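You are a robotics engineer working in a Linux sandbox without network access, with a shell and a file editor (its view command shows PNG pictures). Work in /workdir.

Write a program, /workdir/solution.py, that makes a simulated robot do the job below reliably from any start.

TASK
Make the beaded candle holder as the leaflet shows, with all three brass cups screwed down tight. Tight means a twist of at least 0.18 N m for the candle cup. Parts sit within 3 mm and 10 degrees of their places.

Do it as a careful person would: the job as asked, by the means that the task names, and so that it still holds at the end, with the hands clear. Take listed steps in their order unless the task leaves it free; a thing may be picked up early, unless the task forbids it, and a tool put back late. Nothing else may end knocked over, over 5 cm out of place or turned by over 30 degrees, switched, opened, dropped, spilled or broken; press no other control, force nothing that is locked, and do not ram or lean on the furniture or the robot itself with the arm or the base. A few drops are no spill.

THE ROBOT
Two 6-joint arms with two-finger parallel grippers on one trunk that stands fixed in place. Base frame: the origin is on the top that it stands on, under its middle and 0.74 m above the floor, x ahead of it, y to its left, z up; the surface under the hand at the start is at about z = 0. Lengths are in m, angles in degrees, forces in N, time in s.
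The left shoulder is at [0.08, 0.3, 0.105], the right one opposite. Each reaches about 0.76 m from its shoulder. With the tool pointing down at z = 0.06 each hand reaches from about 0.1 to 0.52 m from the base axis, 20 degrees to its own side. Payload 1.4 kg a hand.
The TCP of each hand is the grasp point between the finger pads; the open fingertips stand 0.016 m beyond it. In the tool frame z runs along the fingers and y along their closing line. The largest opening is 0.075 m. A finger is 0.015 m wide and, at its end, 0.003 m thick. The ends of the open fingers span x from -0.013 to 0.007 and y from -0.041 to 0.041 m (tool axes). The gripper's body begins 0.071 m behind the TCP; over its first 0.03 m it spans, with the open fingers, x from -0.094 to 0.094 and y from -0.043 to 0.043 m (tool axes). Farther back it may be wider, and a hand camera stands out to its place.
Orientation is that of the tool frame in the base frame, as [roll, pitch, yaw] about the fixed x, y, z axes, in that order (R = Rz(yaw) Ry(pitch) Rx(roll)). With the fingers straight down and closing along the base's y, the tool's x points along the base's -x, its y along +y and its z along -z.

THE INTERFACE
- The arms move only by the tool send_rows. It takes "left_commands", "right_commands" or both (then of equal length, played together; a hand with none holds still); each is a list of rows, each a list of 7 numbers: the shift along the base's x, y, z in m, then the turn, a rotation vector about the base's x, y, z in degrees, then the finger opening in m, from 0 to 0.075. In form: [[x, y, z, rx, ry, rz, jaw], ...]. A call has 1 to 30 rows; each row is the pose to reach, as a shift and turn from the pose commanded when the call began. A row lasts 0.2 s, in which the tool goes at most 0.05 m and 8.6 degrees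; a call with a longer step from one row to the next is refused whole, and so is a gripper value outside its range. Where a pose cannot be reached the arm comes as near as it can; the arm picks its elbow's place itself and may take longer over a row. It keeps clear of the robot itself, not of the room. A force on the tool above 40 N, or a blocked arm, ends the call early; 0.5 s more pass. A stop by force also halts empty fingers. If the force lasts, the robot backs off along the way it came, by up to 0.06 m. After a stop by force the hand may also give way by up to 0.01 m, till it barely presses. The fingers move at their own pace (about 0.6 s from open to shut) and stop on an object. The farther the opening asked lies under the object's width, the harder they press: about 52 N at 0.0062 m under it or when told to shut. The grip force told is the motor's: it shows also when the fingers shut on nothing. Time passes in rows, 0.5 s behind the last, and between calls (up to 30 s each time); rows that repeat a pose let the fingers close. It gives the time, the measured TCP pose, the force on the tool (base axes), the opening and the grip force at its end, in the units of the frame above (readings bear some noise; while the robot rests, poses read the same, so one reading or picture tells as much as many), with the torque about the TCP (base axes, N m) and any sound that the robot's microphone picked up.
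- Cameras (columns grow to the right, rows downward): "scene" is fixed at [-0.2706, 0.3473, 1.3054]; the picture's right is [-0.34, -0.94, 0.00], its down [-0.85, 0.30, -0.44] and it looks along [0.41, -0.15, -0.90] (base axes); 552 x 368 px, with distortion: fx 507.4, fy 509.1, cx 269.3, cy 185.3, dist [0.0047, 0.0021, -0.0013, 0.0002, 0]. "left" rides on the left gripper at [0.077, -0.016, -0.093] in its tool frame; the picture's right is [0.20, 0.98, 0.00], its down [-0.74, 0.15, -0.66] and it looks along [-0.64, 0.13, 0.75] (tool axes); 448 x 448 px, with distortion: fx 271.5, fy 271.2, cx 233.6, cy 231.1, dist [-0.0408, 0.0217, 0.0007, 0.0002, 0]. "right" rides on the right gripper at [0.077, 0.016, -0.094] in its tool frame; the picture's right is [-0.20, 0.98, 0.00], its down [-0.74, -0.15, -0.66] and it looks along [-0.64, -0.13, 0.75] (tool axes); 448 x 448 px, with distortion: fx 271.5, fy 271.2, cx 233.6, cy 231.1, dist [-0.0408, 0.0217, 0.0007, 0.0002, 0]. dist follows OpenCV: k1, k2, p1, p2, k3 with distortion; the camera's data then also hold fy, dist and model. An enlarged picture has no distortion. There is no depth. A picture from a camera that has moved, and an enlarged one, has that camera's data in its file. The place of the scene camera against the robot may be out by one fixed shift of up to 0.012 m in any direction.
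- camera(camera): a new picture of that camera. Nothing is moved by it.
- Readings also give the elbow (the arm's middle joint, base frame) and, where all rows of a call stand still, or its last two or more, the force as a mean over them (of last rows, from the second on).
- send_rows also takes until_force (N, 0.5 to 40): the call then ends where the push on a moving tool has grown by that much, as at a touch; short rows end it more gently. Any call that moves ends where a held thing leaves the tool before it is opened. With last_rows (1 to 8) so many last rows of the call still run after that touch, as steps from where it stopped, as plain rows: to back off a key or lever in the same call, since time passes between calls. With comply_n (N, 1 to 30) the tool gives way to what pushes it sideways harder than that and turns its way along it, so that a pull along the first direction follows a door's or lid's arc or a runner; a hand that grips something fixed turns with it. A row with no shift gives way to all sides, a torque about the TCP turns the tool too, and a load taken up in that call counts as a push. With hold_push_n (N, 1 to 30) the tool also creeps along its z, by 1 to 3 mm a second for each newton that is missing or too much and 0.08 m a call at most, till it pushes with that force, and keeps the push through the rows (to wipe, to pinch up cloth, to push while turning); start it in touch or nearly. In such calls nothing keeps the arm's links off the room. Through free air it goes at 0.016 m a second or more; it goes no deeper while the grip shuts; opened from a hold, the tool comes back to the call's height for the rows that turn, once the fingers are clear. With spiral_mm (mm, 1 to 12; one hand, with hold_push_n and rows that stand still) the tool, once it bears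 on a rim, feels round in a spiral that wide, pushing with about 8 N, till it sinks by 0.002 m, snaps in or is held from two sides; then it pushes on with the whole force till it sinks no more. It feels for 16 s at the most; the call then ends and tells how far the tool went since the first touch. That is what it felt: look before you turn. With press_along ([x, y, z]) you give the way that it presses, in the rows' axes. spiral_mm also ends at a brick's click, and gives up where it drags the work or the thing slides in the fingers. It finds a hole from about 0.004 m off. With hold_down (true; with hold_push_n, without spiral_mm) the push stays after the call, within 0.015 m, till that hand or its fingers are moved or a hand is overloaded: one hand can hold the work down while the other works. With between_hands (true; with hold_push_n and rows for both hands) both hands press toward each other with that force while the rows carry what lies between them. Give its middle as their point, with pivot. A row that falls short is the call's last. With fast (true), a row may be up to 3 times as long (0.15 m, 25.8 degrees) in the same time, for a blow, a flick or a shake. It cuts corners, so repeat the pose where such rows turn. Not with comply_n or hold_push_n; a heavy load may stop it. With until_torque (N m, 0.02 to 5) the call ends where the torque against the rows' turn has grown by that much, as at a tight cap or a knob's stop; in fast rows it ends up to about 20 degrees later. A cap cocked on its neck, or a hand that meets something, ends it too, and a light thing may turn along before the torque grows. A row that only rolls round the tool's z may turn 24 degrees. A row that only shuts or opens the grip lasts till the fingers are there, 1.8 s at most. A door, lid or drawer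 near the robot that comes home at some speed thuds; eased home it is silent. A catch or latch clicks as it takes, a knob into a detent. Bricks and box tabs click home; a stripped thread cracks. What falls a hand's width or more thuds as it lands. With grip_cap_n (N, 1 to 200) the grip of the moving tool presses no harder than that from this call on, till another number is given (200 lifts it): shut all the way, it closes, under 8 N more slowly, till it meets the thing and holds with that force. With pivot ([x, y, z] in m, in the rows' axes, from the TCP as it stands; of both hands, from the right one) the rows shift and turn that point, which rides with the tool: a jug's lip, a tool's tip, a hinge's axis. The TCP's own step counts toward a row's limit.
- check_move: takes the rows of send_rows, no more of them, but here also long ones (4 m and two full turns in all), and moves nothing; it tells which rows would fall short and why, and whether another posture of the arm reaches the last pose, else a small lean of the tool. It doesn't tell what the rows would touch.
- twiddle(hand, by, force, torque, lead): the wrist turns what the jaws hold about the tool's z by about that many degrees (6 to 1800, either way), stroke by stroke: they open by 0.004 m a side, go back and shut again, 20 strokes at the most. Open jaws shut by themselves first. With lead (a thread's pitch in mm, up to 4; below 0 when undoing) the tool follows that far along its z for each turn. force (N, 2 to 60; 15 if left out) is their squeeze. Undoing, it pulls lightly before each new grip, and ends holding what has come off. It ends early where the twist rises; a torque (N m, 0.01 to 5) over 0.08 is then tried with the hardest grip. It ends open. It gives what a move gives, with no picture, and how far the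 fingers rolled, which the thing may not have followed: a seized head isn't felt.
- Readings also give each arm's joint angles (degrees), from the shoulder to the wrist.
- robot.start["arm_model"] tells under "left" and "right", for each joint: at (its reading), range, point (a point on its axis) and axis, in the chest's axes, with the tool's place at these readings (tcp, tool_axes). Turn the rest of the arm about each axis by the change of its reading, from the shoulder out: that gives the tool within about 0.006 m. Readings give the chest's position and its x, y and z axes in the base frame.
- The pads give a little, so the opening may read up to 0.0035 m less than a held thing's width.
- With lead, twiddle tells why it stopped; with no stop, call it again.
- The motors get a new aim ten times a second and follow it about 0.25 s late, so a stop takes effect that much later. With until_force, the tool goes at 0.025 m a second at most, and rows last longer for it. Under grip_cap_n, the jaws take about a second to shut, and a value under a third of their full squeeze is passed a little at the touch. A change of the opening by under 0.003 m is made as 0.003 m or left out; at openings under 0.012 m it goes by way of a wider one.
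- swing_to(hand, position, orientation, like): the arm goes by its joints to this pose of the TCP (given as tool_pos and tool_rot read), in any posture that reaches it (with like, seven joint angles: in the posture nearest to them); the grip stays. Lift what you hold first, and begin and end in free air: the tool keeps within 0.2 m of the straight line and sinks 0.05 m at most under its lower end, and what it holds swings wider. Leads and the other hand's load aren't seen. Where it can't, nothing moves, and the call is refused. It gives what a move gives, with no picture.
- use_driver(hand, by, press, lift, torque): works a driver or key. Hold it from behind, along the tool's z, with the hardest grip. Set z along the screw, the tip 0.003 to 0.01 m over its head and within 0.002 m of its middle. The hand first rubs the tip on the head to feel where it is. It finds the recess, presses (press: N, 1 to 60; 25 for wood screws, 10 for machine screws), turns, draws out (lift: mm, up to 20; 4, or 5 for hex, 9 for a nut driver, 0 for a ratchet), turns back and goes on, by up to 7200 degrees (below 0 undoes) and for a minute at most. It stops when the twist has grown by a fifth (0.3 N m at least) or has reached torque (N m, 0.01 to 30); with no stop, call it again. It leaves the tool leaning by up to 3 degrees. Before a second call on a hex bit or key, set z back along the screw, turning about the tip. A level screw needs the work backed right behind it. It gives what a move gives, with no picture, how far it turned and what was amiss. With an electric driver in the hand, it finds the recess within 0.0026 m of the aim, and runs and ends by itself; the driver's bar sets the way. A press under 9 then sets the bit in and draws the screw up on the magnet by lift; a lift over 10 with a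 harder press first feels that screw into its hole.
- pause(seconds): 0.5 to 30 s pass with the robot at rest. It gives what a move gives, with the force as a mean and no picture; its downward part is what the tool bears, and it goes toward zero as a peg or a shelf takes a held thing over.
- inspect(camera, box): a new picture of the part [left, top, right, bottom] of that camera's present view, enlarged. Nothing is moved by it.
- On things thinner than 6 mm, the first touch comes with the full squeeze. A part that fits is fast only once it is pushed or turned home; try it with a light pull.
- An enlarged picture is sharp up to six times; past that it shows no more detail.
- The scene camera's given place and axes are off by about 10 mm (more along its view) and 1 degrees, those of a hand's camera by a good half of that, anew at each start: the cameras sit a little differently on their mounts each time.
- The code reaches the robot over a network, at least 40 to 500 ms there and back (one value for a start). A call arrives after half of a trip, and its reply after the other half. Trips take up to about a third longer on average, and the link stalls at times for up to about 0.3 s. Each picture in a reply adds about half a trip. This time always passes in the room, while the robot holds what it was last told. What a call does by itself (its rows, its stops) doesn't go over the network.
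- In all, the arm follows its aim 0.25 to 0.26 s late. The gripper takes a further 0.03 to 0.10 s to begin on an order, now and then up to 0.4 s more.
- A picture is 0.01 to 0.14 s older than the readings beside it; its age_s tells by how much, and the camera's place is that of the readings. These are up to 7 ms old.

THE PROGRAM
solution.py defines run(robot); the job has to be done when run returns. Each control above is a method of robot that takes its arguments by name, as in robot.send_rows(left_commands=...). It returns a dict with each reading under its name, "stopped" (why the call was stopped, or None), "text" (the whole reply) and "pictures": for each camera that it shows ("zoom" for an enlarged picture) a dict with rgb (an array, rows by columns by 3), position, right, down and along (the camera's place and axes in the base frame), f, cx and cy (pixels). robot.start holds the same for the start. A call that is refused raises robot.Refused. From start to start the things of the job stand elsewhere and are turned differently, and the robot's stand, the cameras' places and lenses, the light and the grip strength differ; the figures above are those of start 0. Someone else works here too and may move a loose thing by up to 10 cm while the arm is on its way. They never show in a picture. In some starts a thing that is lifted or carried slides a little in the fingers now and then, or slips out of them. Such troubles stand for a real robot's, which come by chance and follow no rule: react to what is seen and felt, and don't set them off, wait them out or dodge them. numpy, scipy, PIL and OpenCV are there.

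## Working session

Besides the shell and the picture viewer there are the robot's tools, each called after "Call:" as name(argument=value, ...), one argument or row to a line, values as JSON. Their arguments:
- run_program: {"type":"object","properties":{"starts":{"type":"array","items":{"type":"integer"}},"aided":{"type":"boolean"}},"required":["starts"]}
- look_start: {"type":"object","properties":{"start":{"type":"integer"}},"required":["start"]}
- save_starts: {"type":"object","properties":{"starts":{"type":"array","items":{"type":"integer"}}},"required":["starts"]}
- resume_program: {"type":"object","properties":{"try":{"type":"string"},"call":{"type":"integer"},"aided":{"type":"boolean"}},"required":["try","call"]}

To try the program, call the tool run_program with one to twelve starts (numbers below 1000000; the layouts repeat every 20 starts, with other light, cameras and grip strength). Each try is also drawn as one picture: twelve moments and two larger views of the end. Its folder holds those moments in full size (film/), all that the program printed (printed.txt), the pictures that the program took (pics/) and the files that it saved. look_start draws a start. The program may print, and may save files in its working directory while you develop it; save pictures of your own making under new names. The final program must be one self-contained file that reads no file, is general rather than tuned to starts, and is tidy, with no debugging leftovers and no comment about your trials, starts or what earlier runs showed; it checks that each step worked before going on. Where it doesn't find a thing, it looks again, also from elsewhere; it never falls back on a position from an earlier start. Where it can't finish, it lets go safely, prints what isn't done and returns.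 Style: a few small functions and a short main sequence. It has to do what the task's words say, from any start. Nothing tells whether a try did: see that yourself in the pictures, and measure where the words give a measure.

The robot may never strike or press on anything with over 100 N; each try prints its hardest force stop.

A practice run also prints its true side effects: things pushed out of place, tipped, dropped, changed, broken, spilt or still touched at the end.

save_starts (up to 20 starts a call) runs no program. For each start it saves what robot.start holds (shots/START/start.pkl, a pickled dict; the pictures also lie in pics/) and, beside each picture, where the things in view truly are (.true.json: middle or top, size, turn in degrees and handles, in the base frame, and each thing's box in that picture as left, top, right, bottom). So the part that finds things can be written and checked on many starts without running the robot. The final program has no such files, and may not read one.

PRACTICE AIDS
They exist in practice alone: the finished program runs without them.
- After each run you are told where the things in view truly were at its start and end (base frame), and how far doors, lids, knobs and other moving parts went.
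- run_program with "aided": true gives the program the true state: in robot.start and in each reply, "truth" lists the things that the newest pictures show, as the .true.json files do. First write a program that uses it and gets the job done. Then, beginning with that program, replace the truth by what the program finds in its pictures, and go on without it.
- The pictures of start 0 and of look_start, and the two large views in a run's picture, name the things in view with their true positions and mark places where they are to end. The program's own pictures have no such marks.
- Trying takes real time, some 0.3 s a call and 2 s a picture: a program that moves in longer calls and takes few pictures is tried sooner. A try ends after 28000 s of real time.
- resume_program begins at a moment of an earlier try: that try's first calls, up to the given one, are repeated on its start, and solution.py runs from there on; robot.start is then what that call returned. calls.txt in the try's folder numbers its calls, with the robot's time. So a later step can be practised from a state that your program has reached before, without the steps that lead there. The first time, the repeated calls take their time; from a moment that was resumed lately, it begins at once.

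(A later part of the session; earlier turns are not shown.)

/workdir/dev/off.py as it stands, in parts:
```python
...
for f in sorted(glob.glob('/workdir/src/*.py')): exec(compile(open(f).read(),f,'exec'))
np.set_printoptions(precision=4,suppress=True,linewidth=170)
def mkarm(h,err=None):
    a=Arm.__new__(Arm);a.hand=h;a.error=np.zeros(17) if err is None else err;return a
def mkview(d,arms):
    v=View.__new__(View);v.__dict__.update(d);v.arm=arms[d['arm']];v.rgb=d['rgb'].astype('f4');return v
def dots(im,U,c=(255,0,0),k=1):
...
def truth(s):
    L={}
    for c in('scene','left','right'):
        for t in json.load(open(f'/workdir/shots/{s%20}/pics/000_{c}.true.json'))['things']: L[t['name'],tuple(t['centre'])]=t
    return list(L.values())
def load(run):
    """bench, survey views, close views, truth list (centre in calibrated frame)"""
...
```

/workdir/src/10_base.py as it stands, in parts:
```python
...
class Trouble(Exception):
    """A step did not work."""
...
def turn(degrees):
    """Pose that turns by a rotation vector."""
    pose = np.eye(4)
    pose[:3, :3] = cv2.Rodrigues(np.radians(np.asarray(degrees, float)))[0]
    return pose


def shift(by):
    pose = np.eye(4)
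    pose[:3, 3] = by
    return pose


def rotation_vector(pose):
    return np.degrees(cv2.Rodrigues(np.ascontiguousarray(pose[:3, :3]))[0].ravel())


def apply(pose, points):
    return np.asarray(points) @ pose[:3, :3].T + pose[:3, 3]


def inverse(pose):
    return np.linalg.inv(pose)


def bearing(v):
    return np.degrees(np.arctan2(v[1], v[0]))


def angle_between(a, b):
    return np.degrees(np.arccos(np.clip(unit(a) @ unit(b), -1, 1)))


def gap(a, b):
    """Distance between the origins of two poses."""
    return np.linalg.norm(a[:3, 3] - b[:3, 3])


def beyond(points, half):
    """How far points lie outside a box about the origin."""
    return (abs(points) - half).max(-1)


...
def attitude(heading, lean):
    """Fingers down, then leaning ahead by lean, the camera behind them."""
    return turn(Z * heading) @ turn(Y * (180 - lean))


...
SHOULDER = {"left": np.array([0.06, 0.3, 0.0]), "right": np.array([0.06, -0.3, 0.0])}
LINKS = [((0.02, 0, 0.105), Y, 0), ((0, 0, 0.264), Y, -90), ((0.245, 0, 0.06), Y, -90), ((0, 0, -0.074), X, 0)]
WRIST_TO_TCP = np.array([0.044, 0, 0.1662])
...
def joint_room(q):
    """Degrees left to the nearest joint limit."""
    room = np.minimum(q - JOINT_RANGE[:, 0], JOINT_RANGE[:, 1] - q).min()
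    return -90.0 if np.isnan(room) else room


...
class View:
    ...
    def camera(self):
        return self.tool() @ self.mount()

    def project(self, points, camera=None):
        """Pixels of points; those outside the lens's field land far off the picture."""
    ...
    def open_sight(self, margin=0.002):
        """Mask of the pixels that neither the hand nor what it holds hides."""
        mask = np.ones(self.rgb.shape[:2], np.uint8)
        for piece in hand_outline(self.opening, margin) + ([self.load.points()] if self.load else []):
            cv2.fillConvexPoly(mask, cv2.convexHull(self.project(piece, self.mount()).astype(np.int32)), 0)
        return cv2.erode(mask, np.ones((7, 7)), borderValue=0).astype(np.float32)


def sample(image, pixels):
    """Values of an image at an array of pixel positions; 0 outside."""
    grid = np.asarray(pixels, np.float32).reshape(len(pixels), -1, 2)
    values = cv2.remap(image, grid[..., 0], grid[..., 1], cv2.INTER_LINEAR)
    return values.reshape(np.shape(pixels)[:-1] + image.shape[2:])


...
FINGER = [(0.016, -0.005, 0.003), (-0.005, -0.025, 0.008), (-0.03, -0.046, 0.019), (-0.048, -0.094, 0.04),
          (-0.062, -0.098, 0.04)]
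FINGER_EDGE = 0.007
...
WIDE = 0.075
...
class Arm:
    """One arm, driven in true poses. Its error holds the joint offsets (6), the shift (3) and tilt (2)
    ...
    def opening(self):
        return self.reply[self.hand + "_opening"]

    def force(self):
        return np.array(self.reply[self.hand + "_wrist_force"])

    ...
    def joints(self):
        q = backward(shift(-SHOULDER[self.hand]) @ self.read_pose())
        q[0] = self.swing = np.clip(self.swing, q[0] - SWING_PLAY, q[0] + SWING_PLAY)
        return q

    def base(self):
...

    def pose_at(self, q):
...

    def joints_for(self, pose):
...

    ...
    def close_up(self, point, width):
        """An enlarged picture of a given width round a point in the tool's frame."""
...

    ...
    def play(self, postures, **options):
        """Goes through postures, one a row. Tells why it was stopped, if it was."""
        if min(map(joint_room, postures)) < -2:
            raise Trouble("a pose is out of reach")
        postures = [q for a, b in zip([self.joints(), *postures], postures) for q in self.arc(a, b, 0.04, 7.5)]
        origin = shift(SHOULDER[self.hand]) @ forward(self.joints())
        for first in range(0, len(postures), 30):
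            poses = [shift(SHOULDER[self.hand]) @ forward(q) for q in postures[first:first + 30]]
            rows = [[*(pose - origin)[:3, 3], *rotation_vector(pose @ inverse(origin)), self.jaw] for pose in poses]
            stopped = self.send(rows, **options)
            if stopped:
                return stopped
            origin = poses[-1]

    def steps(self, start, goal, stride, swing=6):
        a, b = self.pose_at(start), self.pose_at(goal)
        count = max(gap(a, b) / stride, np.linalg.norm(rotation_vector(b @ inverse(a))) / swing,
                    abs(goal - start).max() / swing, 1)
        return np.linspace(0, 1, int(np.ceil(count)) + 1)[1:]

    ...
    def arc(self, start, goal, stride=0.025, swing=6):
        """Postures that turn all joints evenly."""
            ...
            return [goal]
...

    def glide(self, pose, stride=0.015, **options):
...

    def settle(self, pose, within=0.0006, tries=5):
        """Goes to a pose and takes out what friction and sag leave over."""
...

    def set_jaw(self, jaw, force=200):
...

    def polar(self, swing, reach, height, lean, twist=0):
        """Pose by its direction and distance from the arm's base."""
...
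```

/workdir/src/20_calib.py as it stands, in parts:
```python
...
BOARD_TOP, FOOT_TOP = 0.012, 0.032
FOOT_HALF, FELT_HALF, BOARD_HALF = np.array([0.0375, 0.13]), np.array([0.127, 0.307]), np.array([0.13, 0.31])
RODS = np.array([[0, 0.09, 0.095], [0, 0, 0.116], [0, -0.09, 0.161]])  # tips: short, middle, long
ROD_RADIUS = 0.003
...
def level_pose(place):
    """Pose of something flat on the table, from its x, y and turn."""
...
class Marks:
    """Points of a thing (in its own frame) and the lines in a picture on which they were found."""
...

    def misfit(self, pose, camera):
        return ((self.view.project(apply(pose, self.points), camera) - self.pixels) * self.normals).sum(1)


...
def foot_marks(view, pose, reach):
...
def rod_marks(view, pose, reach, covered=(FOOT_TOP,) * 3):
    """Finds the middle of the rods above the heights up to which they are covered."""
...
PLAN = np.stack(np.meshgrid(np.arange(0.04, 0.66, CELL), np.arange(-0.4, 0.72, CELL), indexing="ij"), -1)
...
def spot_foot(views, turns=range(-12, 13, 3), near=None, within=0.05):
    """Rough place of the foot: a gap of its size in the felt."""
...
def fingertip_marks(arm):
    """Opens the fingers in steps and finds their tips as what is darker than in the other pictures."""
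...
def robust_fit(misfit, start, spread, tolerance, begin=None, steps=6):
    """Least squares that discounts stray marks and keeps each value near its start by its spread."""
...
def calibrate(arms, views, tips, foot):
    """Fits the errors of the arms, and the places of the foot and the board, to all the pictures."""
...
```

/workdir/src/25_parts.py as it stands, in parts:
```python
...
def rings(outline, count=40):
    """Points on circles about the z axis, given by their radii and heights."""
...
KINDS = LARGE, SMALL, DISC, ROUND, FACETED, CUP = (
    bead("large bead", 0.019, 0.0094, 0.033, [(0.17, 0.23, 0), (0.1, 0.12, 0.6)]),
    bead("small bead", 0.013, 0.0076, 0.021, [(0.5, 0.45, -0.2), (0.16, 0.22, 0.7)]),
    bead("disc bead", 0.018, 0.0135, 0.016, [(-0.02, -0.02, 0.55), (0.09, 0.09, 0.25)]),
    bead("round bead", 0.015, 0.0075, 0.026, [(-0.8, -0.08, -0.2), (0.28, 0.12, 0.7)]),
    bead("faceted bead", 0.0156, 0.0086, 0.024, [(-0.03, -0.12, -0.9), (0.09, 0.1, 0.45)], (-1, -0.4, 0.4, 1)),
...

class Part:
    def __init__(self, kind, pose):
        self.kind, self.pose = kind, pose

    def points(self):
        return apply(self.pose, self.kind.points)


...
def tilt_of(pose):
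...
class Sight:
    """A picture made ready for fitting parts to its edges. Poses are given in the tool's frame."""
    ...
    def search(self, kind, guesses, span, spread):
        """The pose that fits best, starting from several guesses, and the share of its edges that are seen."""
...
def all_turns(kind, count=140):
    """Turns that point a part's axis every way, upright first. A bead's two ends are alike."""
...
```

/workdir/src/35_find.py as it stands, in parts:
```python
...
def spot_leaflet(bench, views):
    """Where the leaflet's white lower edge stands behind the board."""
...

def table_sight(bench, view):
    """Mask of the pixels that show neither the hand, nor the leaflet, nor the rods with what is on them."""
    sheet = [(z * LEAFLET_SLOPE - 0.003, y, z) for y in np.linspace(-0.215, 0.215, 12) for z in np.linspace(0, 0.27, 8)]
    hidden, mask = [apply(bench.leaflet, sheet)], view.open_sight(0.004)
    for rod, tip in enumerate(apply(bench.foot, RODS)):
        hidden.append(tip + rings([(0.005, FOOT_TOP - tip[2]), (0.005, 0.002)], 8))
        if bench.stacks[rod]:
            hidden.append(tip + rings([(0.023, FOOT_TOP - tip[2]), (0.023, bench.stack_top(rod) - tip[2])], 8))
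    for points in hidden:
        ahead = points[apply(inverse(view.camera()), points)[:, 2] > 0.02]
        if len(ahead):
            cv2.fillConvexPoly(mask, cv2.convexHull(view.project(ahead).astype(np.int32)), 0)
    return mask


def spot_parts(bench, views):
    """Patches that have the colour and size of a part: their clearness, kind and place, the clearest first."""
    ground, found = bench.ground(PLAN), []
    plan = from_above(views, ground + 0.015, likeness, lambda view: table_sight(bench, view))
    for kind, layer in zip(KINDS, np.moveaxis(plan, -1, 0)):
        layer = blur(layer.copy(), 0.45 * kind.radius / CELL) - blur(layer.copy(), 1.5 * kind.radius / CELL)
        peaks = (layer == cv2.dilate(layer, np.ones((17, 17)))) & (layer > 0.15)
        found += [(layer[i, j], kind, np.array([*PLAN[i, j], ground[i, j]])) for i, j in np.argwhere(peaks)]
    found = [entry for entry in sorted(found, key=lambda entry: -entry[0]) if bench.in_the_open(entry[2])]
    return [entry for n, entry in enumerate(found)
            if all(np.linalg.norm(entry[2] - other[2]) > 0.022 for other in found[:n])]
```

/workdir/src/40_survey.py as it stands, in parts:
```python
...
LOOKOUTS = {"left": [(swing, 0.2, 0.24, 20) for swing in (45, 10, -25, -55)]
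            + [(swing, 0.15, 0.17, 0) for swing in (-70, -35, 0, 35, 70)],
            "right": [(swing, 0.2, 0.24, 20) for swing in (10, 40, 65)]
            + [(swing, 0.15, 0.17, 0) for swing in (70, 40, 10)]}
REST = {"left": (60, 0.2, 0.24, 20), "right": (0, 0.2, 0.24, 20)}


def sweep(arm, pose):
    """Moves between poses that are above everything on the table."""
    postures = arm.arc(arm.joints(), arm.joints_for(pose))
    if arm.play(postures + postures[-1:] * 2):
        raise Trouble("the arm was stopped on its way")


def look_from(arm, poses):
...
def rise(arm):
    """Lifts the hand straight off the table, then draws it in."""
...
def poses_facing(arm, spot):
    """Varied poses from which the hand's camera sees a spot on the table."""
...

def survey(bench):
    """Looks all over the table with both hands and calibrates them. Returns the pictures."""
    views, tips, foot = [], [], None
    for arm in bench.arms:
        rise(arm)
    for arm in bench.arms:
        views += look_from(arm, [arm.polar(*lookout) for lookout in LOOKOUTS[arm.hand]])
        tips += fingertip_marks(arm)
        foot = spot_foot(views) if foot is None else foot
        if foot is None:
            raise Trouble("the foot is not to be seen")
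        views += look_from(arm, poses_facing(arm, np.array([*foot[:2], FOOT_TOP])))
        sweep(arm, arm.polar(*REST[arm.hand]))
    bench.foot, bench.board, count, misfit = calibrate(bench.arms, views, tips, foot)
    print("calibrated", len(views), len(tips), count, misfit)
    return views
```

```bash
cd /workdir && sed -i 's/range(0, len(postures), 30)/range(0, len(postures), 22)/; s/postures\[first:first + 30\]/postures[first:first + 22]/' src/10_base.py && cat > src/30_bench.py <<'E'


# ---------------------------------------------------------------- the table, and keeping clear of what is on it

SIDE = {"left": 1, "right": -1}
TRAVEL_HEIGHT = 0.24
REST = {"left": (60, 0.2, 0.24, 20), "right": (0, 0.2, 0.24, 20)}  # swing, reach, height and lean of an idle hand
LEAFLET_HALF, LEAFLET_SLOPE = 0.21, 0.68  # half its width, and how far it leans back for its height


def hand_spheres(opening):
    """Rows of x, y, z and radius that cover the hand and its camera, in the tool frame."""
    rows = [(x, y, -0.075, 0.014) for x in np.linspace(-0.086, -0.002, 6) for y in np.linspace(-0.05, 0.05, 7)]
    rows += [(0.09 - 0.105 * s, y, -0.106 - 0.019 * s, 0.019 - 0.008 * s) for s in np.linspace(0, 1, 7)
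             for y in (-0.018, 0.018)]
    for z in (0.016, 0.01, 0.003, -0.005, -0.016, -0.03, -0.039, -0.048):
        least, thick = (np.interp(-z, -np.array(FINGER)[:, 0], np.array(FINGER)[:, n]) for n in (1, 2))
        rows += [(x, side * (opening / 2 + y), z, 0) for side in (-1, 1) for y in (0, thick)
                 for x in np.linspace(least, FINGER_EDGE, 2 + int((FINGER_EDGE - least) / 0.012))]
    return np.array(rows)


def arm_links(arm, q):
    """Points along the upper arm, and points along the forearm and wrist, at a posture."""
    true = q + arm.error[:6]
    shoulder = arm.base() @ turn(Z * true[0]) @ shift(LINKS[0][0])
    elbow = shoulder @ turn(Y * true[1]) @ shift(LINKS[1][0])
    bend = apply(elbow @ turn(Y * (true[2] - 90)), LINKS[2][0])
    wrist = apply(arm.pose_at(q), [-WRIST_TO_TCP, Z * 0.05 - WRIST_TO_TCP])
    return np.linspace(shoulder[:3, 3], elbow[:3, 3], 10), np.vstack([np.linspace(elbow[:3, 3], bend, 6), wrist])


class Bench:
    """Both arms, and what is known of the things on the table."""

    def __init__(self, robot):
        self.arms = [Arm(robot, hand) for hand in SHOULDER]
        self.foot = self.board = self.leaflet = None
        self.loose, self.stacks = [], [[], [], []]

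    def ground(self, points):
        """Height of the foot, the board or the table under points."""
        foot, board = (np.asarray(points)[..., :2] @ pose[:2, :2] - pose[:2, 3] @ pose[:2, :2]
                       for pose in (self.foot, self.board))
        return np.where(beyond(foot, FOOT_HALF) < 0, FOOT_TOP, BOARD_TOP * (beyond(board, BOARD_HALF) < 0))

    def stack_top(self, rod):
        return FOOT_TOP + sum(kind.height for kind in self.stacks[rod])

    def posts(self, ignore):
        """Upright cylinders round what stands on the table: x, y, radius and height."""
        rows = [(0, 0, 0.05, 2)] + [(*arm.base()[:2, 3], 0.055, 0.14) for arm in self.arms]
        rows += [(*part.pose[:2, 3], part.kind.bulk, part.pose[2, 3] + part.kind.bulk)
                 for part in self.loose if part not in ignore]
        for rod, tip in enumerate(apply(self.foot, RODS)):
            rows.append((*tip[:2], ROD_RADIUS, tip[2]))
            if rod not in ignore and self.stacks[rod]:
                rows.append((*tip[:2], CUP.radius, self.stack_top(rod)))
        return np.array(rows)

    def distance(self, points, ignore=()):
        """How far points are at least from what stands on the table, but for some parts or stacks."""
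        posts = self.posts(ignore)
        aside = np.linalg.norm(points[:, None, :2] - posts[:, :2], axis=2) - posts[:, 2]
        to_posts = np.maximum(aside, points[:, 2:] - posts[:, 3]).min(1)
        to_foot = beyond(apply(inverse(self.foot), points), [*FOOT_HALF, FOOT_TOP])
        to_plates = beyond(abs(points) - SHOULDER["left"], [0.04, 0.1, 0.02])
        x, y, z = apply(inverse(self.leaflet), points).T
        to_leaflet = np.max([0.8 * (LEAFLET_SLOPE * z - x) - 0.005, abs(y) - LEAFLET_HALF - 0.005, z - 0.27], axis=0)
        x, y, z = (points - self.board[:3, 3]).T
        to_care_kit = np.max([0.8 * (LEAFLET_SLOPE * z - x), y + 0.485, z - 0.27], axis=0)
        return np.min([to_posts, to_foot, to_plates, to_leaflet, to_care_kit], axis=0)

    def in_the_open(self, place):
        """Whether a loose part could lie at a place on the ground."""
        return self.distance(place[None] + Z * 0.008, self.loose)[0] > 0.006 and place[1] > self.board[1, 3] - 0.48

    def clearance(self, arm, q, hand, ignore=()):
        """The arm's least distances from the things and from the ground, with the given spheres as its hand."""
        upper_arm, forearm = arm_links(arm, q)
        centres = np.vstack([apply(arm.pose_at(q), hand[:, :3]), forearm])
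        radii = np.append(hand[:, 3], [0.042] * len(forearm))
        to_own_arm = np.linalg.norm(centres[:len(hand), None] - upper_arm, axis=2).min(1) - hand[:, 3] - 0.045
        to_things = np.minimum(self.distance(centres, ignore), SIDE[arm.hand] * centres[:, 1] + 0.24) - radii
        to_ground = np.minimum(centres[:, 2], beyond(apply(inverse(self.board), centres), [*BOARD_HALF, BOARD_TOP]))
        return min(to_things.min(), to_own_arm.min()), (to_ground - radii).min()


def raised(arm, q, reach=0.44):
    """A posture high over the one given, no farther out than reach."""
    out = arm.pose_at(q)[:2, 3] - arm.base()[:2, 3]
    for lean in range(14, 50, 3):
        high = arm.joints_for(arm.polar(q[0], np.clip(np.linalg.norm(out), 0.2, reach), TRAVEL_HEIGHT, lean))
        if joint_room(high) > 1:
            break
    return np.array([q[0], *high[1:4], q[4] / 2, q[5]])


def free_way(bench, arm, goal):
    """Postures along the simplest way to a pose that keeps well clear of everything."""
    start, end = arm.joints(), arm.joints_for(goal)
    tip = [*arm.load.pose[:3, 3], arm.load.kind.bulk] if arm.load else [0, 0, 0.012, 0.01]
    hand = np.vstack([hand_spheres(arm.opening()), tip])

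    def room(q):
        return min(bench.clearance(arm, q, hand)) if joint_room(q) > -2 else -1

    def level_with(q, other):
        return arm.joints_for(shift(Z * (arm.pose_at(other) - arm.pose_at(q))[2, 3]) @ arm.pose_at(q))

    up, down = raised(arm, start), raised(arm, end)
    near, far = raised(arm, start, 0.2), raised(arm, end, 0.2)
    needed, ways = min(0.025, room(start), room(end)) - 0.003, []
    for vias in ([], [level_with(end, start)], [level_with(start, end)], [up], [down], [up, down], [near, far],
                 [up, near, far, down]):
        stops = [start, *vias, end]
        if min(map(joint_room, stops)) > -2:
            postures = [q for a, b in zip(stops, stops[1:]) for q in arm.arc(a, b)]
            ways.append((min(needed, *map(room, postures)), -len(vias), postures))
            if ways[-1][0] >= needed:
                return postures
    if not ways or max(way[0] for way in ways) < 0.005:
        raise Trouble("there is no free way")
    return max(ways, key=lambda way: way[:2])[2]


def travel(bench, arm, goal):
    """Takes a hand through free air to a pose, with the other hand out of the way."""
    for other in bench.arms:
        if other is not arm and gap(other.pose(), other.polar(*REST[other.hand])) > 0.04:
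            other.go(free_way(bench, other, other.polar(*REST[other.hand])))
    arm.go(free_way(bench, arm, goal))
E
python - <<'E'
def sub(p,a,b,n=1):
    s=open(p).read();assert s.count(a)>=1,(p,a);open(p,'w').write(s.replace(a,b) if n==0 else s.replace(a,b,n))
p='/workdir/src/10_base.py'
sub(p,'''    def steps(self''','''    def go(self, postures):
        """Goes through postures in free air."""
        if self.play(postures + postures[-1:] * 2):
            raise Trouble("the arm was stopped on its way: " + self.reply["stopped"])
        if gap(self.pose(), self.pose_at(postures[-1])) > 0.025:
            raise Trouble("the arm fell short")

    def steps(self''')
p='/workdir/src/40_survey.py'
sub(p,'''REST = {"left": (60, 0.2, 0.24, 20), "right": (0, 0.2, 0.24, 20)}
''','')
sub(p,'''    postures = arm.arc(arm.joints(), arm.joints_for(pose))
    if arm.play(postures + postures[-1:] * 2):
        raise Trouble("the arm was stopped on its way")
''','''    arm.go(arm.arc(arm.joints(), arm.joints_for(pose)))
''')
s=open(p).read();a=s.index('def survey(')
s=s[:a]+'''def list_parts(bench, views):
    """Notes the loose parts: of each kind, as many of the clearest patches as are not on the rods yet."""
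    bench.loose, wanted = [], [kind for kind, _ in ORDER]
    for kind in sum(bench.stacks, []):
        wanted.remove(kind)
    for clearness, kind, place in spot_parts(bench, views):
        if kind in wanted and clearness > 0.2:
            wanted.remove(kind)
            bench.loose.append(Part(kind, shift(place + Z * kind.height / 2)))


def survey(bench):
    """Looks all over the table with both hands, calibrates them and notes where everything is."""
    views, tips, foot = [], [], None
    for arm in bench.arms:
        rise(arm)
    for arm in bench.arms:
        views += look_from(arm, [arm.polar(*lookout) for lookout in LOOKOUTS[arm.hand]])
        tips += fingertip_marks(arm)
        foot = spot_foot(views) if foot is None else foot
        if foot is None:
            raise Trouble("the foot is not to be seen")
        views += look_from(arm, poses_facing(arm, np.array([*foot[:2], FOOT_TOP])))
        sweep(arm, arm.polar(*REST[arm.hand]))
    bench.foot, bench.board, count, misfit = calibrate(bench.arms, views, tips, foot)
    log("calibrated", len(views), len(tips), count, misfit)
    bench.leaflet = spot_leaflet(bench, views)
    list_parts(bench, views)


def look_round(bench):
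    """Looks all over the table again."""
    views = []
    for arm in bench.arms:
        travel(bench, arm, arm.polar(*REST[arm.hand]))
        views += look_from(arm, [arm.polar(*lookout) for lookout in LOOKOUTS[arm.hand]])
        views += look_from(arm, list(poses_facing(arm, bench.foot[:3, 3] + Z * FOOT_TOP))[:3])
        sweep(arm, arm.polar(*REST[arm.hand]))
    list_parts(bench, views)
'''
open(p,'w').write(s)
p='/workdir/src/25_parts.py'
sub(p,'''

class Part:''','''
SHORT, MIDDLE, LONG = range(3)
ORDER = [(LARGE, SHORT), (LARGE, MIDDLE), (LARGE, LONG), (SMALL, SHORT), (DISC, MIDDLE), (ROUND, LONG),
         (ROUND, MIDDLE), (DISC, LONG), (FACETED, LONG), (SMALL, LONG), (CUP, SHORT), (CUP, MIDDLE), (CUP, LONG)]


class Part:''')
E
cat > src/50_plan.py <<'E'


# ---------------------------------------------------------------- choosing grasps

HOVER, JAW_ROOM = 0.05, 0.014
ROD_LEANS = (25, 30, 35, 40, 20)  # of the fingers to a part's axis, for putting it on a rod
GROUND_LEANS = (-20, 38)  # the least and the most with which the hand can stand a part down
TWISTS = np.arange(-60, 61, 10)


def merit(bench, arm, poses, hand, ignore=()):
    """1 where the arm has ample room at all these poses, 0 or less where it has too little."""
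    postures = [arm.joints_for(pose) for pose in poses]
    worst = min(1, (min(map(joint_room, postures)) - 1) / 8)
    for q in postures:
        if worst > 0:
            to_things, to_ground = bench.clearance(arm, q, hand, ignore)
            worst = min(worst, (to_things - 0.002) / 0.012, (to_ground + 0.0005) / 0.0015)
    return worst


def best_of(choices):
    """The choice whose first entry is highest, or None where that is not above zero."""
    return max((choice for choice in choices if choice and choice[0] > 0), key=lambda choice: choice[0], default=None)


def outward(arm, point):
    """Bearing of a point from the arm's base."""
    return bearing(point - arm.base()[:3, 3])


def twist_of(arm, pose):
    """How far the hand is turned from pointing away from the arm's base."""
    return angle_between(np.cross(pose[:3, 1], Z), (pose - arm.base())[:3, 3] * [1, 1, 0])


def best_grasp(bench, part, arm, lean):
    """The merit and the tool's pose of the best grasp of a part with the fingers at a given lean to its axis."""
    hand, best = hand_spheres(part.kind.grip_width + JAW_ROOM), (0, None)
    ends = [np.eye(4)] + [turn(X * 180)] * (part.kind is not CUP)
    poses = [part.pose @ end @ turn(Z * heading) @ part.kind.grip(lean) for end in ends for heading in range(0, 360, 10)]
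    ranked = [(1 - twist_of(arm, pose) / 300 - abs(pose[2, 1]), pose) for pose in poses
              if abs(pose[2, 1]) < 0.26 and pose[2, 2] < -0.6]
    for ease, pose in sorted(ranked, key=lambda entry: -entry[0]):
        if ease > best[0]:
            room = merit(bench, arm, [pose, shift(Z * 0.02) @ pose, shift(Z * HOVER) @ pose], hand, [part])
            best = best_of([best, (room * ease, pose)]) or best
    return best


def on_rod(foot, rod, height, heading, back=0):
    """Pose of a part whose middle is at a height over a rod's tip, or drawn back from there."""
    return foot @ shift(RODS[rod] + Z * height) @ turn(Z * heading) @ shift(X * -back)


def seat_height(bench, rod, kind):
    """Height over a rod's tip of the middle of the next part in its place."""
    return bench.stack_top(rod) + kind.height / 2 - RODS[rod, 2]


def waiting(foot, rod, kind, heading):
    """Pose of a part that is held a little before and above a rod, where the camera sees both."""
    return on_rod(foot, rod, kind.height / 2 + 0.02, heading, 0.03)


def best_headings(bench, arm, rod, load):
    """The merit, and the least and greatest heading, for putting a held part on a rod. A cup needs a wide range."""
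    kind, hand, grip = load.kind, hand_spheres(load.kind.grip_width + JAW_ROOM), inverse(load.pose)
    headings = outward(arm, apply(bench.foot, RODS[rod])) + TWISTS
    low = max(seat_height(bench, rod, kind), -0.025)
    rooms = [merit(bench, arm, [on_rod(bench.foot, rod, height, heading) @ grip
                                for height in (kind.height / 2 + 0.006, low)], hand, [rod]) for heading in headings]
    choices = []
    for first, last in itertools.combinations_with_replacement(range(len(headings)), 2):
        if (kind is CUP) == (last > first) and (first + last) % 2 == 0:
            ease = min(rooms[first:last + 1]) * (1 - abs(TWISTS[first] + TWISTS[last]) / 600)
            choices.append((ease * ((last - first) / 12 if kind is CUP else 1), headings[first], headings[last]))
    for ease, first, last in sorted(choices, reverse=True):
        if ease > 0 and merit(bench, arm, [waiting(bench.foot, rod, kind, (first + last) / 2) @ grip], hand) > 0.1:
            return ease, first, last
    return 0, None, None


def rod_options(bench, kind, rod):
    """The arms and leans with which a kind of part can be put on a rod: merit, arm, lean, the best first."""
    options = [(best_headings(bench, arm, rod, Part(kind, inverse(kind.grip(lean))))[0] * (1 - abs(lean - 26) / 100),
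                arm, lean) for arm in bench.arms for lean in ROD_LEANS]
    options.sort(key=lambda option: -option[0])
    return [option for option in options if option[0] > 0.4 * max(options[0][0], 0)]


def direct_plan(bench, part, options):
    """The merit, arm and tool pose of the best grasp from which a part can go straight to its rod."""
    best = None
    for ease, arm, lean in options:
        if not best or ease > best[0]:
            room, pose = best_grasp(bench, part, arm, lean)
            best = best_of([best, (ease * room * (room > 0.2), arm, pose)])
    return best


def detour_plan(bench, part):
    """The same for a grasp from which it can be stood upright somewhere else."""
    best = None
    for lean, arm in itertools.product((15, 0, 30, -10, -20, 40, -30, 50, -40, 60, -50, 70, -60, 80, -70), bench.arms):
        ease = 1 - abs(lean - 15) / 400 - abs(lean - np.clip(lean, *GROUND_LEANS)) / 70
        if not best or ease > best[0]:
            room, pose = best_grasp(bench, part, arm, lean)
            best = best_of([best, (ease * room, arm, pose)])
    return best


def free_spots(bench, near):
    """Level places with nothing round them, those nearest to a point first."""
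    spots = np.insert(PLAN[50:220:10, 90:450:10].reshape(-1, 2), 2, 0, axis=1)
    spots[:, 2] = bench.ground(spots)
    level = np.all([bench.ground(spots + aside) == spots[:, 2] for aside in rings([(0.028, 0)], 8)], axis=0)
    spots = spots[level & (bench.distance(spots + Z * 0.01) > 0.04)]
    return spots[np.linalg.norm(spots - near, axis=1).argsort()]


def standing_plan(bench, arm, options):
    """The tool's pose for standing the held part down, if possible where it can be taken straight to its rod."""
    kind, axis = arm.load.kind, arm.load.pose[:3, 2]
    lean = np.clip(np.degrees(np.arctan2(-axis[0], -axis[2])), *GROUND_LEANS)
    hand, choices = hand_spheres(kind.grip_width + JAW_ROOM), []
    for spot in free_spots(bench, arm.pose()[:3, 3]):
        for twist in (0, 30, -30, 60, -60):
            pose = attitude(outward(arm, spot) + twist, lean)
            pose[:3, 3] = spot - [*(pose @ arm.load.pose)[:2, 3], apply(pose, arm.load.points())[:, 2].min()]
            if merit(bench, arm, [shift(Z * 0.004) @ pose, shift(Z * HOVER) @ pose], hand) > 0.7:
                onward = direct_plan(bench, Part(kind, shift(spot + Z * kind.height / 2)), options)
                choices.append((0.01 + (onward[0] / options[0][0] if onward else 0), pose))
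                break
        if choices and (choices[-1][0] > 0.7 or not options):
            break
    if not choices:
        raise Trouble("there is no free spot within reach")
    return best_of(choices)[1]
E
cat > src/60_handle.py <<'E'


# ---------------------------------------------------------------- picking up and standing down

GRIP_FORCE = 20
CLEAR_SHARE = 0.6  # of a part's edges must show for it to count as seen
FREE_SPREAD = np.array([0.005, 0.005, 0.005, 15, 15])


def find_part(arm, kind, point, span, turns):
    """Takes a close look at a point. Returns the pose of a part of that kind there, or None."""
    tool = arm.pose()
    sight = Sight(arm.close_up(apply(inverse(tool), point), 2 * (kind.bulk + span) + 0.012))
    pose, share = sight.search(kind, [inverse(tool) @ shift(point) @ way for way in turns], span, FREE_SPREAD)
    log("  find", kind.name, (apply(tool, pose[:3, 3]) - point) * 1e3, tilt_of(tool @ pose), share, show=(sight, kind, pose))
    return tool @ pose if share > CLEAR_SHARE else None


def locate(bench, arm, part):
    """Updates a loose part's pose from close by. Returns how much too high this arm places it."""
    pose = find_part(arm, part.kind, part.pose[:3, 3], 0.016, all_turns(part.kind))
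    if pose is not None:
        points = Part(part.kind, pose).points()
        too_high = (points[:, 2] - bench.ground(points)).min()
        if abs(too_high) < 0.02:
            too_high = np.clip(too_high, -0.002, 0.006)
            part.pose = shift(Z * -too_high) @ pose
            return too_high
    raise Trouble(f"the {part.kind.name} is not where it was")


def check_grip(arm):
    if abs(arm.opening() + 0.002 - arm.load.kind.grip_width) > 0.005:
        raise Trouble(f"the {arm.load.kind.name} is not in the fingers")


def look_at_load(arm):
    """Measures how the held part sits in the fingers."""
    check_grip(arm)
    kind, before = arm.load.kind, arm.load.pose
    sight = Sight(arm.close_up(before[:3, 3], 2 * kind.bulk + 0.025))
    guesses = [before @ turn([x, y, 0]) for x in (0, -12, 12) for y in (0, -12, 12, -24, 24)]
    pose, share = sight.search(kind, guesses, 0.009, np.array([0.002, 0.002, 0.002, 10, 10]))
    if share < CLEAR_SHARE:
        pose, share = sight.search(kind, [before @ way for way in all_turns(kind)], 0.012, FREE_SPREAD)
    log("  load", pose[:3, 3] * 1e3, (pose - before)[:3, 3] * 1e3, angle_between(pose[:3, 2], before[:3, 2]), share,
        arm.opening(), show=(sight, kind, pose))
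    if share < CLEAR_SHARE:
        raise Trouble(f"the {kind.name} is not clearly seen in the fingers")
    if kind is not CUP and pose[:3, 2] @ [-0.3, 0, -1] < 0:
        pose = pose @ turn(X * 180)
    arm.load = Part(kind, pose @ turn(Z * (bearing(pose[1, :3]) - 90)))


def let_go(arm):
    arm.set_jaw(min(arm.load.kind.grip_width + JAW_ROOM, WIDE))
    arm.load = None


def pick_up(bench, part, options):
    """Goes over a part, looks, and lifts it with the best grasp. Returns the arm."""
    def plan():
        found = direct_plan(bench, part, options) or detour_plan(bench, part)
        if not found:
            raise Trouble(f"the {part.kind.name} cannot be grasped")
        return found[1:]

    arm, grasp = plan()
    for _ in range(3):
        arm.set_jaw(part.kind.grip_width + JAW_ROOM)
        travel(bench, arm, shift(Z * HOVER) @ grasp)
        looked, too_high = arm, locate(bench, arm, part)
        arm, grasp = plan()
        if arm is looked and gap(arm.pose(), grasp) < HOVER + 0.02 \
                and np.linalg.norm(rotation_vector(grasp @ inverse(arm.pose()))) < 25:
            break
    else:
        raise Trouble(f"the {part.kind.name} looks different from each side")
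    held, grasp = inverse(grasp) @ part.pose, shift(Z * too_high) @ grasp
    log("pick", part.kind.name, arm.hand, part.pose[:3, 3] * 1e3, too_high * 1e3, np.degrees(np.arccos(-grasp[2, 2])), twist_of(arm, grasp))
    arm.glide(shift(Z * 0.03) @ grasp)
    arm.settle(shift(Z * 0.03) @ grasp, 0.0015)
    arm.glide(shift(Z * 0.002) @ grasp, 0.007)
    arm.settle(grasp, 0.001, 2)
    arm.set_jaw(0, GRIP_FORCE)
    bench.loose.remove(part)
    arm.load = Part(part.kind, held)
    check_grip(arm)
    arm.glide(shift(Z * HOVER) @ grasp, 0.01)
    look_at_load(arm)
    return arm


def lower(arm, pose, force, stride=0.002):
    """Lowers the hand to a pose, or till it is held up. Returns how far it stays above that pose."""
    for _ in range(6):
        before = arm.pose()[2, 3]
        stopped = arm.glide(pose, stride, until_force=force)
        log("  lower", (arm.pose() - pose)[:3, 3] * 1e3, arm.force(), (stopped or "")[:60])
        if arm.pose()[2, 3] < pose[2, 3] + 0.001 or arm.pose()[2, 3] > before - 0.001:
            break
    return arm.pose()[2, 3] - pose[2, 3]


def stand_down(bench, arm, options):
    """Stands the held part on a free spot, as nearly upright as the grasp allows."""
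    pose, kind = standing_plan(bench, arm, options), arm.load.kind
    travel(bench, arm, shift(Z * HOVER) @ pose)
    arm.glide(shift(Z * 0.009) @ pose, 0.008)
    arm.settle(shift(Z * 0.009) @ pose, 0.001, 2)
    lower(arm, shift(Z * -0.001) @ pose, 4)
    place = (arm.pose() @ arm.load.pose)[:3, 3]
    log("stand", place * 1e3, tilt_of(arm.pose() @ arm.load.pose))
    let_go(arm)
    arm.glide(shift(Z * HOVER) @ pose, 0.01)
    bench.loose.append(Part(kind, shift([*place[:2], bench.ground(place) + kind.height / 2])))
    return bench.loose[-1]


def fetch(bench, kind, rod):
    """Gets a part of a kind into a hand that can put it on a rod, by way of the table if need be."""
    options = rod_options(bench, kind, rod)
    parts = [part for part in bench.loose if part.kind is kind]
    if not parts:
        raise Trouble(f"no {kind.name} is to be seen")
    part = max(parts, key=lambda part: (direct_plan(bench, part, options) or [0])[0]
               - gap(part.pose, bench.foot @ shift(RODS[rod] * 5)) / 2)
    for _ in range(4):
        arm = pick_up(bench, part, options)
        if fit_for_rod(bench, arm, rod):
            return arm
        part = stand_down(bench, arm, options)
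    raise Trouble(f"no good grasp of the {kind.name} was found")


def fit_for_rod(bench, arm, rod):
    """Whether the held part can go on a rod as it sits in the fingers."""
    axis = arm.load.pose[:3, 2]
    lean = np.degrees(np.arctan2(-axis[0], -axis[2]))
    return 10 < lean < 46 and abs(axis[1]) < 0.3 and best_headings(bench, arm, rod, arm.load)[0] > 0.08
E
cat > src/70_assemble.py <<'E'


# ---------------------------------------------------------------- putting parts on the rods

SITE_SPREAD = np.array([0.004, 0.004, 0.003, 0.5, 0.5, 1.5])
SECOND_TRIES = [(0, 0), (0.002, 0), (-0.002, 0), (0.004, 0), (-0.004, 0), (0, 0.002), (0, -0.002)]
CUP_CAUGHT = 0.0135  # height of a cup's middle over the tip where the thread begins
TURN_FORCE, SEATED_TORQUE, TIGHT_TORQUE = 28, 0.15, 0.3


def fit_site(bench, views, rod):
    """The foot's pose as it appears to one hand near a rod."""
    def moved(values):
        return bench.foot @ shift(RODS[rod] * [1, 1, 0.5] + values[:3]) @ turn(values[3:]) @ shift(-RODS[rod] * [1, 1, 0.5])

    def misfit(values):
        return np.concatenate([found.misfit(moved(values), found.view.camera()) for found in marks])

    values, covered = np.zeros(6), [bench.stack_top(n) + 0.002 for n in range(3)]
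    masks = [stack_free(bench, view, np.ones(view.rgb.shape[:2], np.uint8)) for view in views]
    for tolerance, reach in ((8, 14), (4, 7), (2, 3), (1.5, 2.5)):
        marks = [foot_marks(view, moved(values), reach).within(mask) for view, mask in zip(views, masks)]
        marks += [rod_marks(view, moved(values), reach, covered) for view in views]
        values = robust_fit(misfit, np.zeros(6), SITE_SPREAD, tolerance, begin=values, steps=3)
    log("  site", values[:3] * 1e3, values[3:], [len(m.points) for m in marks], np.median(abs(misfit(values))), site=(marks, moved(values)))
    if (abs(misfit(values)) < 1.2).sum() < 15 * len(views):
        raise Trouble("the foot is not where it was")
    return moved(values)


def align(bench, arm, rod, heading, views, aside):
    """Brings the held part just over a rod's tip. Returns the foot's pose as seen from there."""
    site, height = fit_site(bench, views, rod), arm.load.kind.height / 2 + 0.004
    for look in (True, False):
        goal = on_rod(site, rod, height, heading) @ shift([*aside, 0]) @ inverse(arm.load.pose)
        if look:
            arm.glide(shift(Z * 0.004) @ goal, 0.008)
        arm.settle(goal, 0.001 if look else 0.0005, 2 if look else 4)
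        if look:
            site = fit_site(bench, views + [arm.look()], rod)
            look_at_load(arm)
    log("  aligned", (arm.pose() - goal)[:3, 3] * 1e3, truth=(bench, arm, rod))
    return site


def put_on(bench, arm, rod):
    """Sets the held part's hole onto a rod. Returns the foot's pose and the range of the hand's headings."""
    kind = arm.load.kind
    _, *headings = best_headings(bench, arm, rod, arm.load)
    heading = np.mean(headings)
    travel(bench, arm, waiting(bench.foot, rod, kind, heading) @ inverse(arm.load.pose))
    views = [arm.look()]
    look_at_load(arm)
    depth, enough = (0.006, 0.0025) if kind is CUP else (0.008, 0.0055)
    for aside in SECOND_TRIES:
        if not fit_for_rod(bench, arm, rod):
            break
        site = align(bench, arm, rod, heading, views, aside)
        lower(arm, shift(site[:3, 2] * (-0.004 - depth)) @ on_rod(site, rod, kind.height / 2 + 0.004, heading)
              @ shift([*aside, 0]) @ inverse(arm.load.pose), 6)
        look_at_load(arm)
        bottom = apply(inverse(site) @ arm.pose() @ arm.load.pose, Z * -kind.height / 2) - RODS[rod]
        log("  bottom", bottom * 1e3, truth=(bench, arm, rod))
        if bottom[2] < -enough and np.hypot(*bottom[:2]) < 0.005:
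            return site, headings
        arm.glide(shift(Z * (0.006 - bottom[2])) @ arm.pose(), 0.004)
        look_at_load(arm)
    raise Trouble(f"the {kind.name} does not go onto the rod")


def slide_down(bench, arm, rod):
    """Takes a bead that is on a rod as far down as the hand can go, and lets it go."""
    kind, start, drop = arm.load.kind, arm.pose(), 0
    to_seat = (start @ arm.load.pose)[2, 3] - bench.stack_top(rod) - kind.height / 2 - 0.002
    hand = hand_spheres(kind.grip_width + JAW_ROOM)
    for further in np.linspace(0, max(to_seat, 0), 25):
        if merit(bench, arm, [shift(Z * -further) @ start], hand, [rod]) < 0.15:
            break
        drop = further
    lower(arm, shift(Z * -drop) @ start, 10, 0.004)
    let_go(arm)
    arm.glide(shift(Z * 0.02) @ start, 0.01)


def height_on_rod(bench, arm, rod, kind, heading, lean):
    """Looks for a part on top of a rod's stack. Returns how far above its place it is, or None."""
    arm.set_jaw(0.06)
    travel(bench, arm, waiting(bench.foot, rod, kind, heading) @ kind.grip(lean))
    site = fit_site(bench, [arm.look()], rod)
    seat = on_rod(site, rod, seat_height(bench, rod, kind), heading)
    pose = find_part(arm, kind, seat[:3, 3], 0.008, [np.eye(4)])
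    if pose is not None and np.hypot(*(pose - seat)[:2, 3]) < 0.006:
        return (pose - seat)[2, 3]


def swing(arm, site, rod, height, start, end, grip):
    """Postures that turn the hand about a rod, from one heading to another."""
    headings = np.linspace(start, end, int(abs(end - start) / 6) + 2)[1:]
    return [arm.joints_for(on_rod(site, rod, height, heading) @ grip) for heading in [*headings, end]]


def heading_of(arm):
    return bearing(arm.pose()[:3, 1]) - 90


def screw_down(bench, arm, rod, site, headings):
    """Turns the held cup down its thread, stroke by stroke, and tightens it."""
    (last, first), grip, turned = headings, inverse(arm.load.pose), 0
    arm.set_jaw(0, TURN_FORCE)
    here, torques = np.mean(headings), []
    arm.play(swing(arm, site, rod, CUP_CAUGHT - 0.0005, here, first, grip))
    for _ in range(int(2400 / (first - last))):
        height = max(CUP_CAUGHT - 0.0005 - turned / 360e3, 0.009)
        stopped = arm.play(swing(arm, site, rod, height, first, last, grip), until_torque=SEATED_TORQUE)
        here = first - (first - heading_of(arm) + 10) % 360 + 10
        turned += first - here
        log("  stroke", turned, arm.reply[arm.hand + "_moment"], arm.force(), arm.opening(), (stopped or "")[:70], truth=(bench, arm, rod))
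        check_grip(arm)
        arm.set_jaw(CUP.grip_width + 0.008)
        arm.play(swing(arm, site, rod, height, here, first, grip))
        arm.settle(on_rod(site, rod, height, first) @ grip, 0.001, 2)
        arm.set_jaw(0, TURN_FORCE)
        if stopped and tighten(arm, site, rod, height, first, grip):
            let_go(arm)
            arm.glide(shift(Z * 0.02) @ arm.pose(), 0.01)
            return
    raise Trouble("the cup does not get tight")


def tighten(arm, site, rod, height, heading, grip):
    """Turns on in small steps. Tells whether the twist rose to that of a tight cup."""
    torques = []
    for step in range(1, 11):
        arm.play(swing(arm, site, rod, height, heading - 4 * step + 4, heading - 4 * step, grip))
        torques.append(arm.reply[arm.hand + "_moment"][2])
        if min(torques[-2:]) > TIGHT_TORQUE and step > 1:
            break
    log("  tighten", torques)
    return min(torques[-2:]) > TIGHT_TORQUE
E
cat > src/80_main.py <<'E'


# ---------------------------------------------------------------- the job

def clear_hands(bench):
    """Stands down whatever is held and lifts the hands out of the work."""
    for arm in bench.arms:
        if arm.load and arm.opening() > 0.012:
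            arm.glide(shift(Z * 0.02) @ arm.pose(), 0.01)
            stand_down(bench, arm, [])
        arm.load = None


def add_part(bench, kind, rod):
    for _ in range(6):
        try:
            arm = fetch(bench, kind, rod)
            site, headings = put_on(bench, arm, rod)
            axis = arm.load.pose[:3, 2]
            lean = np.degrees(np.arctan2(-axis[0], -axis[2]))
            if kind is CUP:
                screw_down(bench, arm, rod, site, headings)
            else:
                slide_down(bench, arm, rod)
            height = height_on_rod(bench, arm, rod, kind, np.mean(headings), lean)
            log("DONE", kind.name, rod, height, state=bench)
            if height is not None and abs(height) < 0.004:
                bench.stacks[rod].append(kind)
                return
        except Trouble as trouble:
            print("Trying again:", trouble)
            clear_hands(bench)
        look_round(bench)
    raise Trouble(f"the {kind.name} could not be put on")


def run(robot):
    bench = Bench(robot)
    survey(bench)
    for kind, rod in ORDER:
        add_part(bench, kind, rod)
    for arm in bench.arms:
        travel(bench, arm, arm.polar(*REST[arm.hand]))
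E
python - <<'E'
def sub(p,a,b,n=1):
    s=open(p).read();assert s.count(a)>=1,(p,a);open(p,'w').write(s.replace(a,b) if n==0 else s.replace(a,b,n))
p='/workdir/src/35_find.py'
s=open(p).read();a=s.index('def table_sight');b=s.index('def spot_parts')
s=s[:a]+'''def cover(view, mask, points):
    """Clears those pixels of a mask that show the convex body round some points."""
    ahead = points[apply(inverse(view.camera()), points)[:, 2] > 0.02]
    if len(ahead):
        cv2.fillConvexPoly(mask, cv2.convexHull(view.project(ahead).astype(np.int32)), 0)


def stack_free(bench, view, mask):
    """A mask without the pixels that show the rods and what is on them."""
    for rod, tip in enumerate(apply(bench.foot, RODS)):
        cover(view, mask, tip + rings([(0.005, FOOT_TOP - tip[2]), (0.005, 0.002)], 8))
        if bench.stacks[rod]:
            cover(view, mask, tip + rings([(0.023, FOOT_TOP - tip[2]), (0.023, bench.stack_top(rod) - tip[2])], 8))
    return mask


def table_sight(bench, view):
    """Mask of the pixels that show neither the hand, nor the leaflet, nor the rods with what is on them."""
    sheet = [(z * LEAFLET_SLOPE - 0.003, y, z) for y in np.linspace(-0.215, 0.215, 12) for z in np.linspace(0, 0.27, 8)]
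    mask = view.open_sight(0.004)
    cover(view, mask, apply(bench.leaflet, sheet))
    return stack_free(bench, view, mask)


'''+s[b:]
open(p,'w').write(s)
sub('/workdir/src/20_calib.py','''    def misfit(self, pose, camera):''','''    def within(self, mask):
        found = sample(np.float32(mask), self.pixels) > 0.99 if len(self.pixels) else []
        return Marks(self.view, self.points, self.pixels, self.normals, found)

    def misfit(self, pose, camera):''')
sub('/workdir/dev/off.py',"np.set_printoptions","def log(*a,**k): pass\nnp.set_printoptions")
sub('/workdir/dev/off.py',"a.error=np.zeros(17) if err is None else err;return a","a.error=np.zeros(17) if err is None else err;a.load=None;return a")
sub('/workdir/dev/off.py',"v.arm=arms[d['arm']];","v.arm=arms[d['arm']];v.load=None;")
E
cat > dev/t22.py <<'E'
"""planner coverage over all layouts from the truth"""
from off import *
K={k.name:k for k in KINDS}
def bench_of(s):
    T=truth(s);b=Bench.__new__(Bench);b.arms=[mkarm(h) for h in SHOULDER];b.stacks=[[],[],[]]
    f=[t for t in T if t['name']=='slate foot'][0]['centre'];b.foot=level_pose([f[0],f[1],0]);b.board=b.foot
    l=[t for t in T if t['name']=='candle holder leaflet'];l=l[0] if l else dict(centre=[f[0]+.26,f[1]],yaw=-90)
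    b.leaflet=level_pose([l['centre'][0]-.093,l['centre'][1],l['yaw']+90])
    rng=np.random.default_rng(s)
    b.loose=[Part(K[t['name']],shift(t['centre'])@turn(Z*rng.uniform(0,360))@turn(Y*t['tilt'])) for t in T if t['name'] in K]
    return b
if __name__=='__main__':
  for s in map(int,sys.argv[1:]) if sys.argv[1:] else range(20):
    b=bench_of(s);o=[];t0=time.time()
    for kind,rod in ORDER:
        opts=rod_options(b,kind,rod);parts=[p for p in b.loose if p.kind is kind]
        if not opts: o.append('NOROD');continue
        if parts:
            part=max(parts, key=lambda part: (direct_plan(b, part, opts) or [0])[0]- gap(part.pose, b.foot @ shift(RODS[rod] * 5)) / 2)
            d=direct_plan(b,part,opts)
            if d: o.append(f'{d[1].hand[0]}{d[0]:.1f}')
            else:
                d=detour_plan(b,part);o.append(f'[{d[1].hand[0]}{d[0]:.1f} {part.pose[:2,3].round(2)} t{tilt_of(part.pose):.0f}]' if d else f'NONE{part.pose[:2,3]}')
            b.loose.remove(part)
        if kind is CUP: e,a,l=opts[0];h=best_headings(b,a,rod,Part(kind,inverse(kind.grip(l))));o.append(f'({a.hand[0]}{l},{h[2]-h[1]:.0f})')
        b.stacks[rod].append(kind)
    print(s,b.foot[:2,3],*o,round(time.time()-t0,1))
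E
python dev/t22.py
```

```text
0 [0.305 0.185] l1.0 l0.9 r0.5 l0.9 l0.9 r0.9 l0.9 r0.4 l0.8 [l0.5 [0.14 0.38] t0] l1.0 (l25,120) l1.0 (l25,120) l0.6 (l35,120) 5.7
1 [0.355 0.135] l1.0 r1.0 r0.8 l1.0 l1.0 l0.9 [l0.2 [0.21 0.3 ] t0] r0.9 r1.0 l1.0 (l25,120) l1.0 (l25,120) r0.7 (l40,120) 4.7
2 [0.355 0.135] l1.0 r0.9 l0.4 [l0.8 [0.17 0.23] t0] l0.8 l0.7 [l0.8 [0.32 0.49] t129] r1.0 l1.0 (l25,120) l0.9 (l25,120) l0.7 (l40,120) 4.8
3 [0.355 0.135] l1.0 r0.9 r1.0 l0.9 l1.0 l0.9 l1.0 l0.9 l0.8 l0.9 (l25,120) l1.0 (l25,120) l0.8 (l40,120) 4.0
4 [0.355 0.135] l1.0 r1.0 l0.2 l1.0 l1.0 r0.8 [l0.3 [0.17 0.28] t0] l0.9 l1.0 r0.7 l1.0 (l25,120) l0.9 (l25,120) r0.5 (l40,120) 5.2
5 [0.355 0.135] l1.0 r0.9 [l0.4 [0.18 0.32] t0] l1.0 r1.0 r1.0 l1.0 l0.6 [l0.4 [0.21 0.14] t56] r1.0 l1.0 (l25,120) l0.8 (l25,120) (l40,120) 5.1
6 [0.305 0.235] l1.0 l1.0 r0.9 l1.0 l1.0 l1.0 l0.9 l1.0 l0.8 l0.8 l0.9 (l25,120) l1.0 (l25,120) l0.8 (l40,120) 3.7
7 [0.305 0.135] l1.0 l1.0 r0.7 l0.9 r1.0 r1.0 r0.7 [l0.4 [ 0.17 -0.03] t41] NONE[0.156 0.233] [l0.7 [0.15 0.39] t0] l1.0 (l25,120) l1.0 (l25,120) l0.8 (l35,120) 6.9
8 [0.305 0.185] l1.0 l0.9 r0.9 l1.0 l1.0 r1.0 l1.0 l1.0 l1.0 r1.0 l0.9 (l25,120) l0.8 (l25,120) NONE[0.159 0.271] (l35,120) 3.9
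9 [0.355 0.035] l1.0 r1.0 r1.0 l1.0 l0.9 l0.9 l0.7 l0.3 l0.9 l1.0 l1.0 (l25,120) r0.7 (l25,120) r0.6 (r40,120) 5.7
10 [0.355 0.135] l0.9 r1.0 r0.8 [l0.2 [0.52 0.38] t106] l1.0 r1.0 [l0.8 [0.18 0.33] t0] l0.9 l1.0 r0.9 l1.0 (l25,120) l1.0 (l25,120) l0.4 (l40,120) 5.2
11 [0.355 0.135] l0.9 l0.9 [r0.5 [ 0.54 -0.2 ] t96] l0.9 l0.8 l1.0 r0.8 l0.7 [l0.1 [0.18 0.34] t74] l1.0 (l25,120) l1.0 (l25,120) l0.9 (l40,120) 4.1
12 [0.305 0.085] l1.0 r1.0 r0.9 l0.9 r1.0 r0.9 l0.9 l0.6 l0.8 l1.0 l1.0 (l25,120) l1.0 (l25,120) [l0.3 [0.14 0.23] t0] (l40,120) 6.4
13 [0.355 0.135] l0.9 r1.0 l0.8 r0.9 r1.0 l1.0 [l0.3 [0.22 0.36] t40] l1.0 [l0.7 [0.16 0.36] t0] l1.0 (l25,120) l0.9 (l25,120) r0.6 (l40,120) 4.6
14 [0.355 0.135] l1.0 r0.9 [l0.5 [0.17 0.34] t0] l0.8 l1.0 r1.0 l1.0 l1.0 l1.0 l1.0 (l25,120) l1.0 (l25,120) l0.8 (l40,120) 4.0
15 [0.305 0.085] l1.0 r0.8 l0.5 l0.8 l1.0 l1.0 l0.8 [l0.2 [0.16 0.  ] t0] l0.4 r1.0 l0.7 (l25,120) r0.8 (l25,120) NONE[0.148 0.288] (l40,120) 8.1
16 [0.305 0.185] l1.0 l1.0 r0.9 l1.0 l1.0 r0.9 l0.7 l0.4 NONE[0.16  0.363] r1.0 l0.9 (l25,120) l0.9 (l25,120) r0.7 (l35,120) 5.4
17 [0.355 0.135] l1.0 r0.9 r0.9 l1.0 l1.0 r1.0 [l0.4 [0.18 0.21] t119] r1.0 l0.9 l1.0 (l25,120) l1.0 (l25,120) l0.6 (l40,120) 4.0
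18 [0.355 0.135] l0.9 r1.0 r1.0 [l0.4 [0.21 0.34] t0] l1.0 r0.9 l0.9 r0.9 l1.0 r1.0 l1.0 (l25,120) l1.0 (l25,120) l0.7 (l40,120) 4.8
19 [0.355 0.185] l1.0 l1.0 r1.0 l1.0 l0.9 r1.0 l0.9 l0.9 l1.0 l0.9 (l25,120) l0.8 (l25,120) l0.6 (l35,120) 4.0
```

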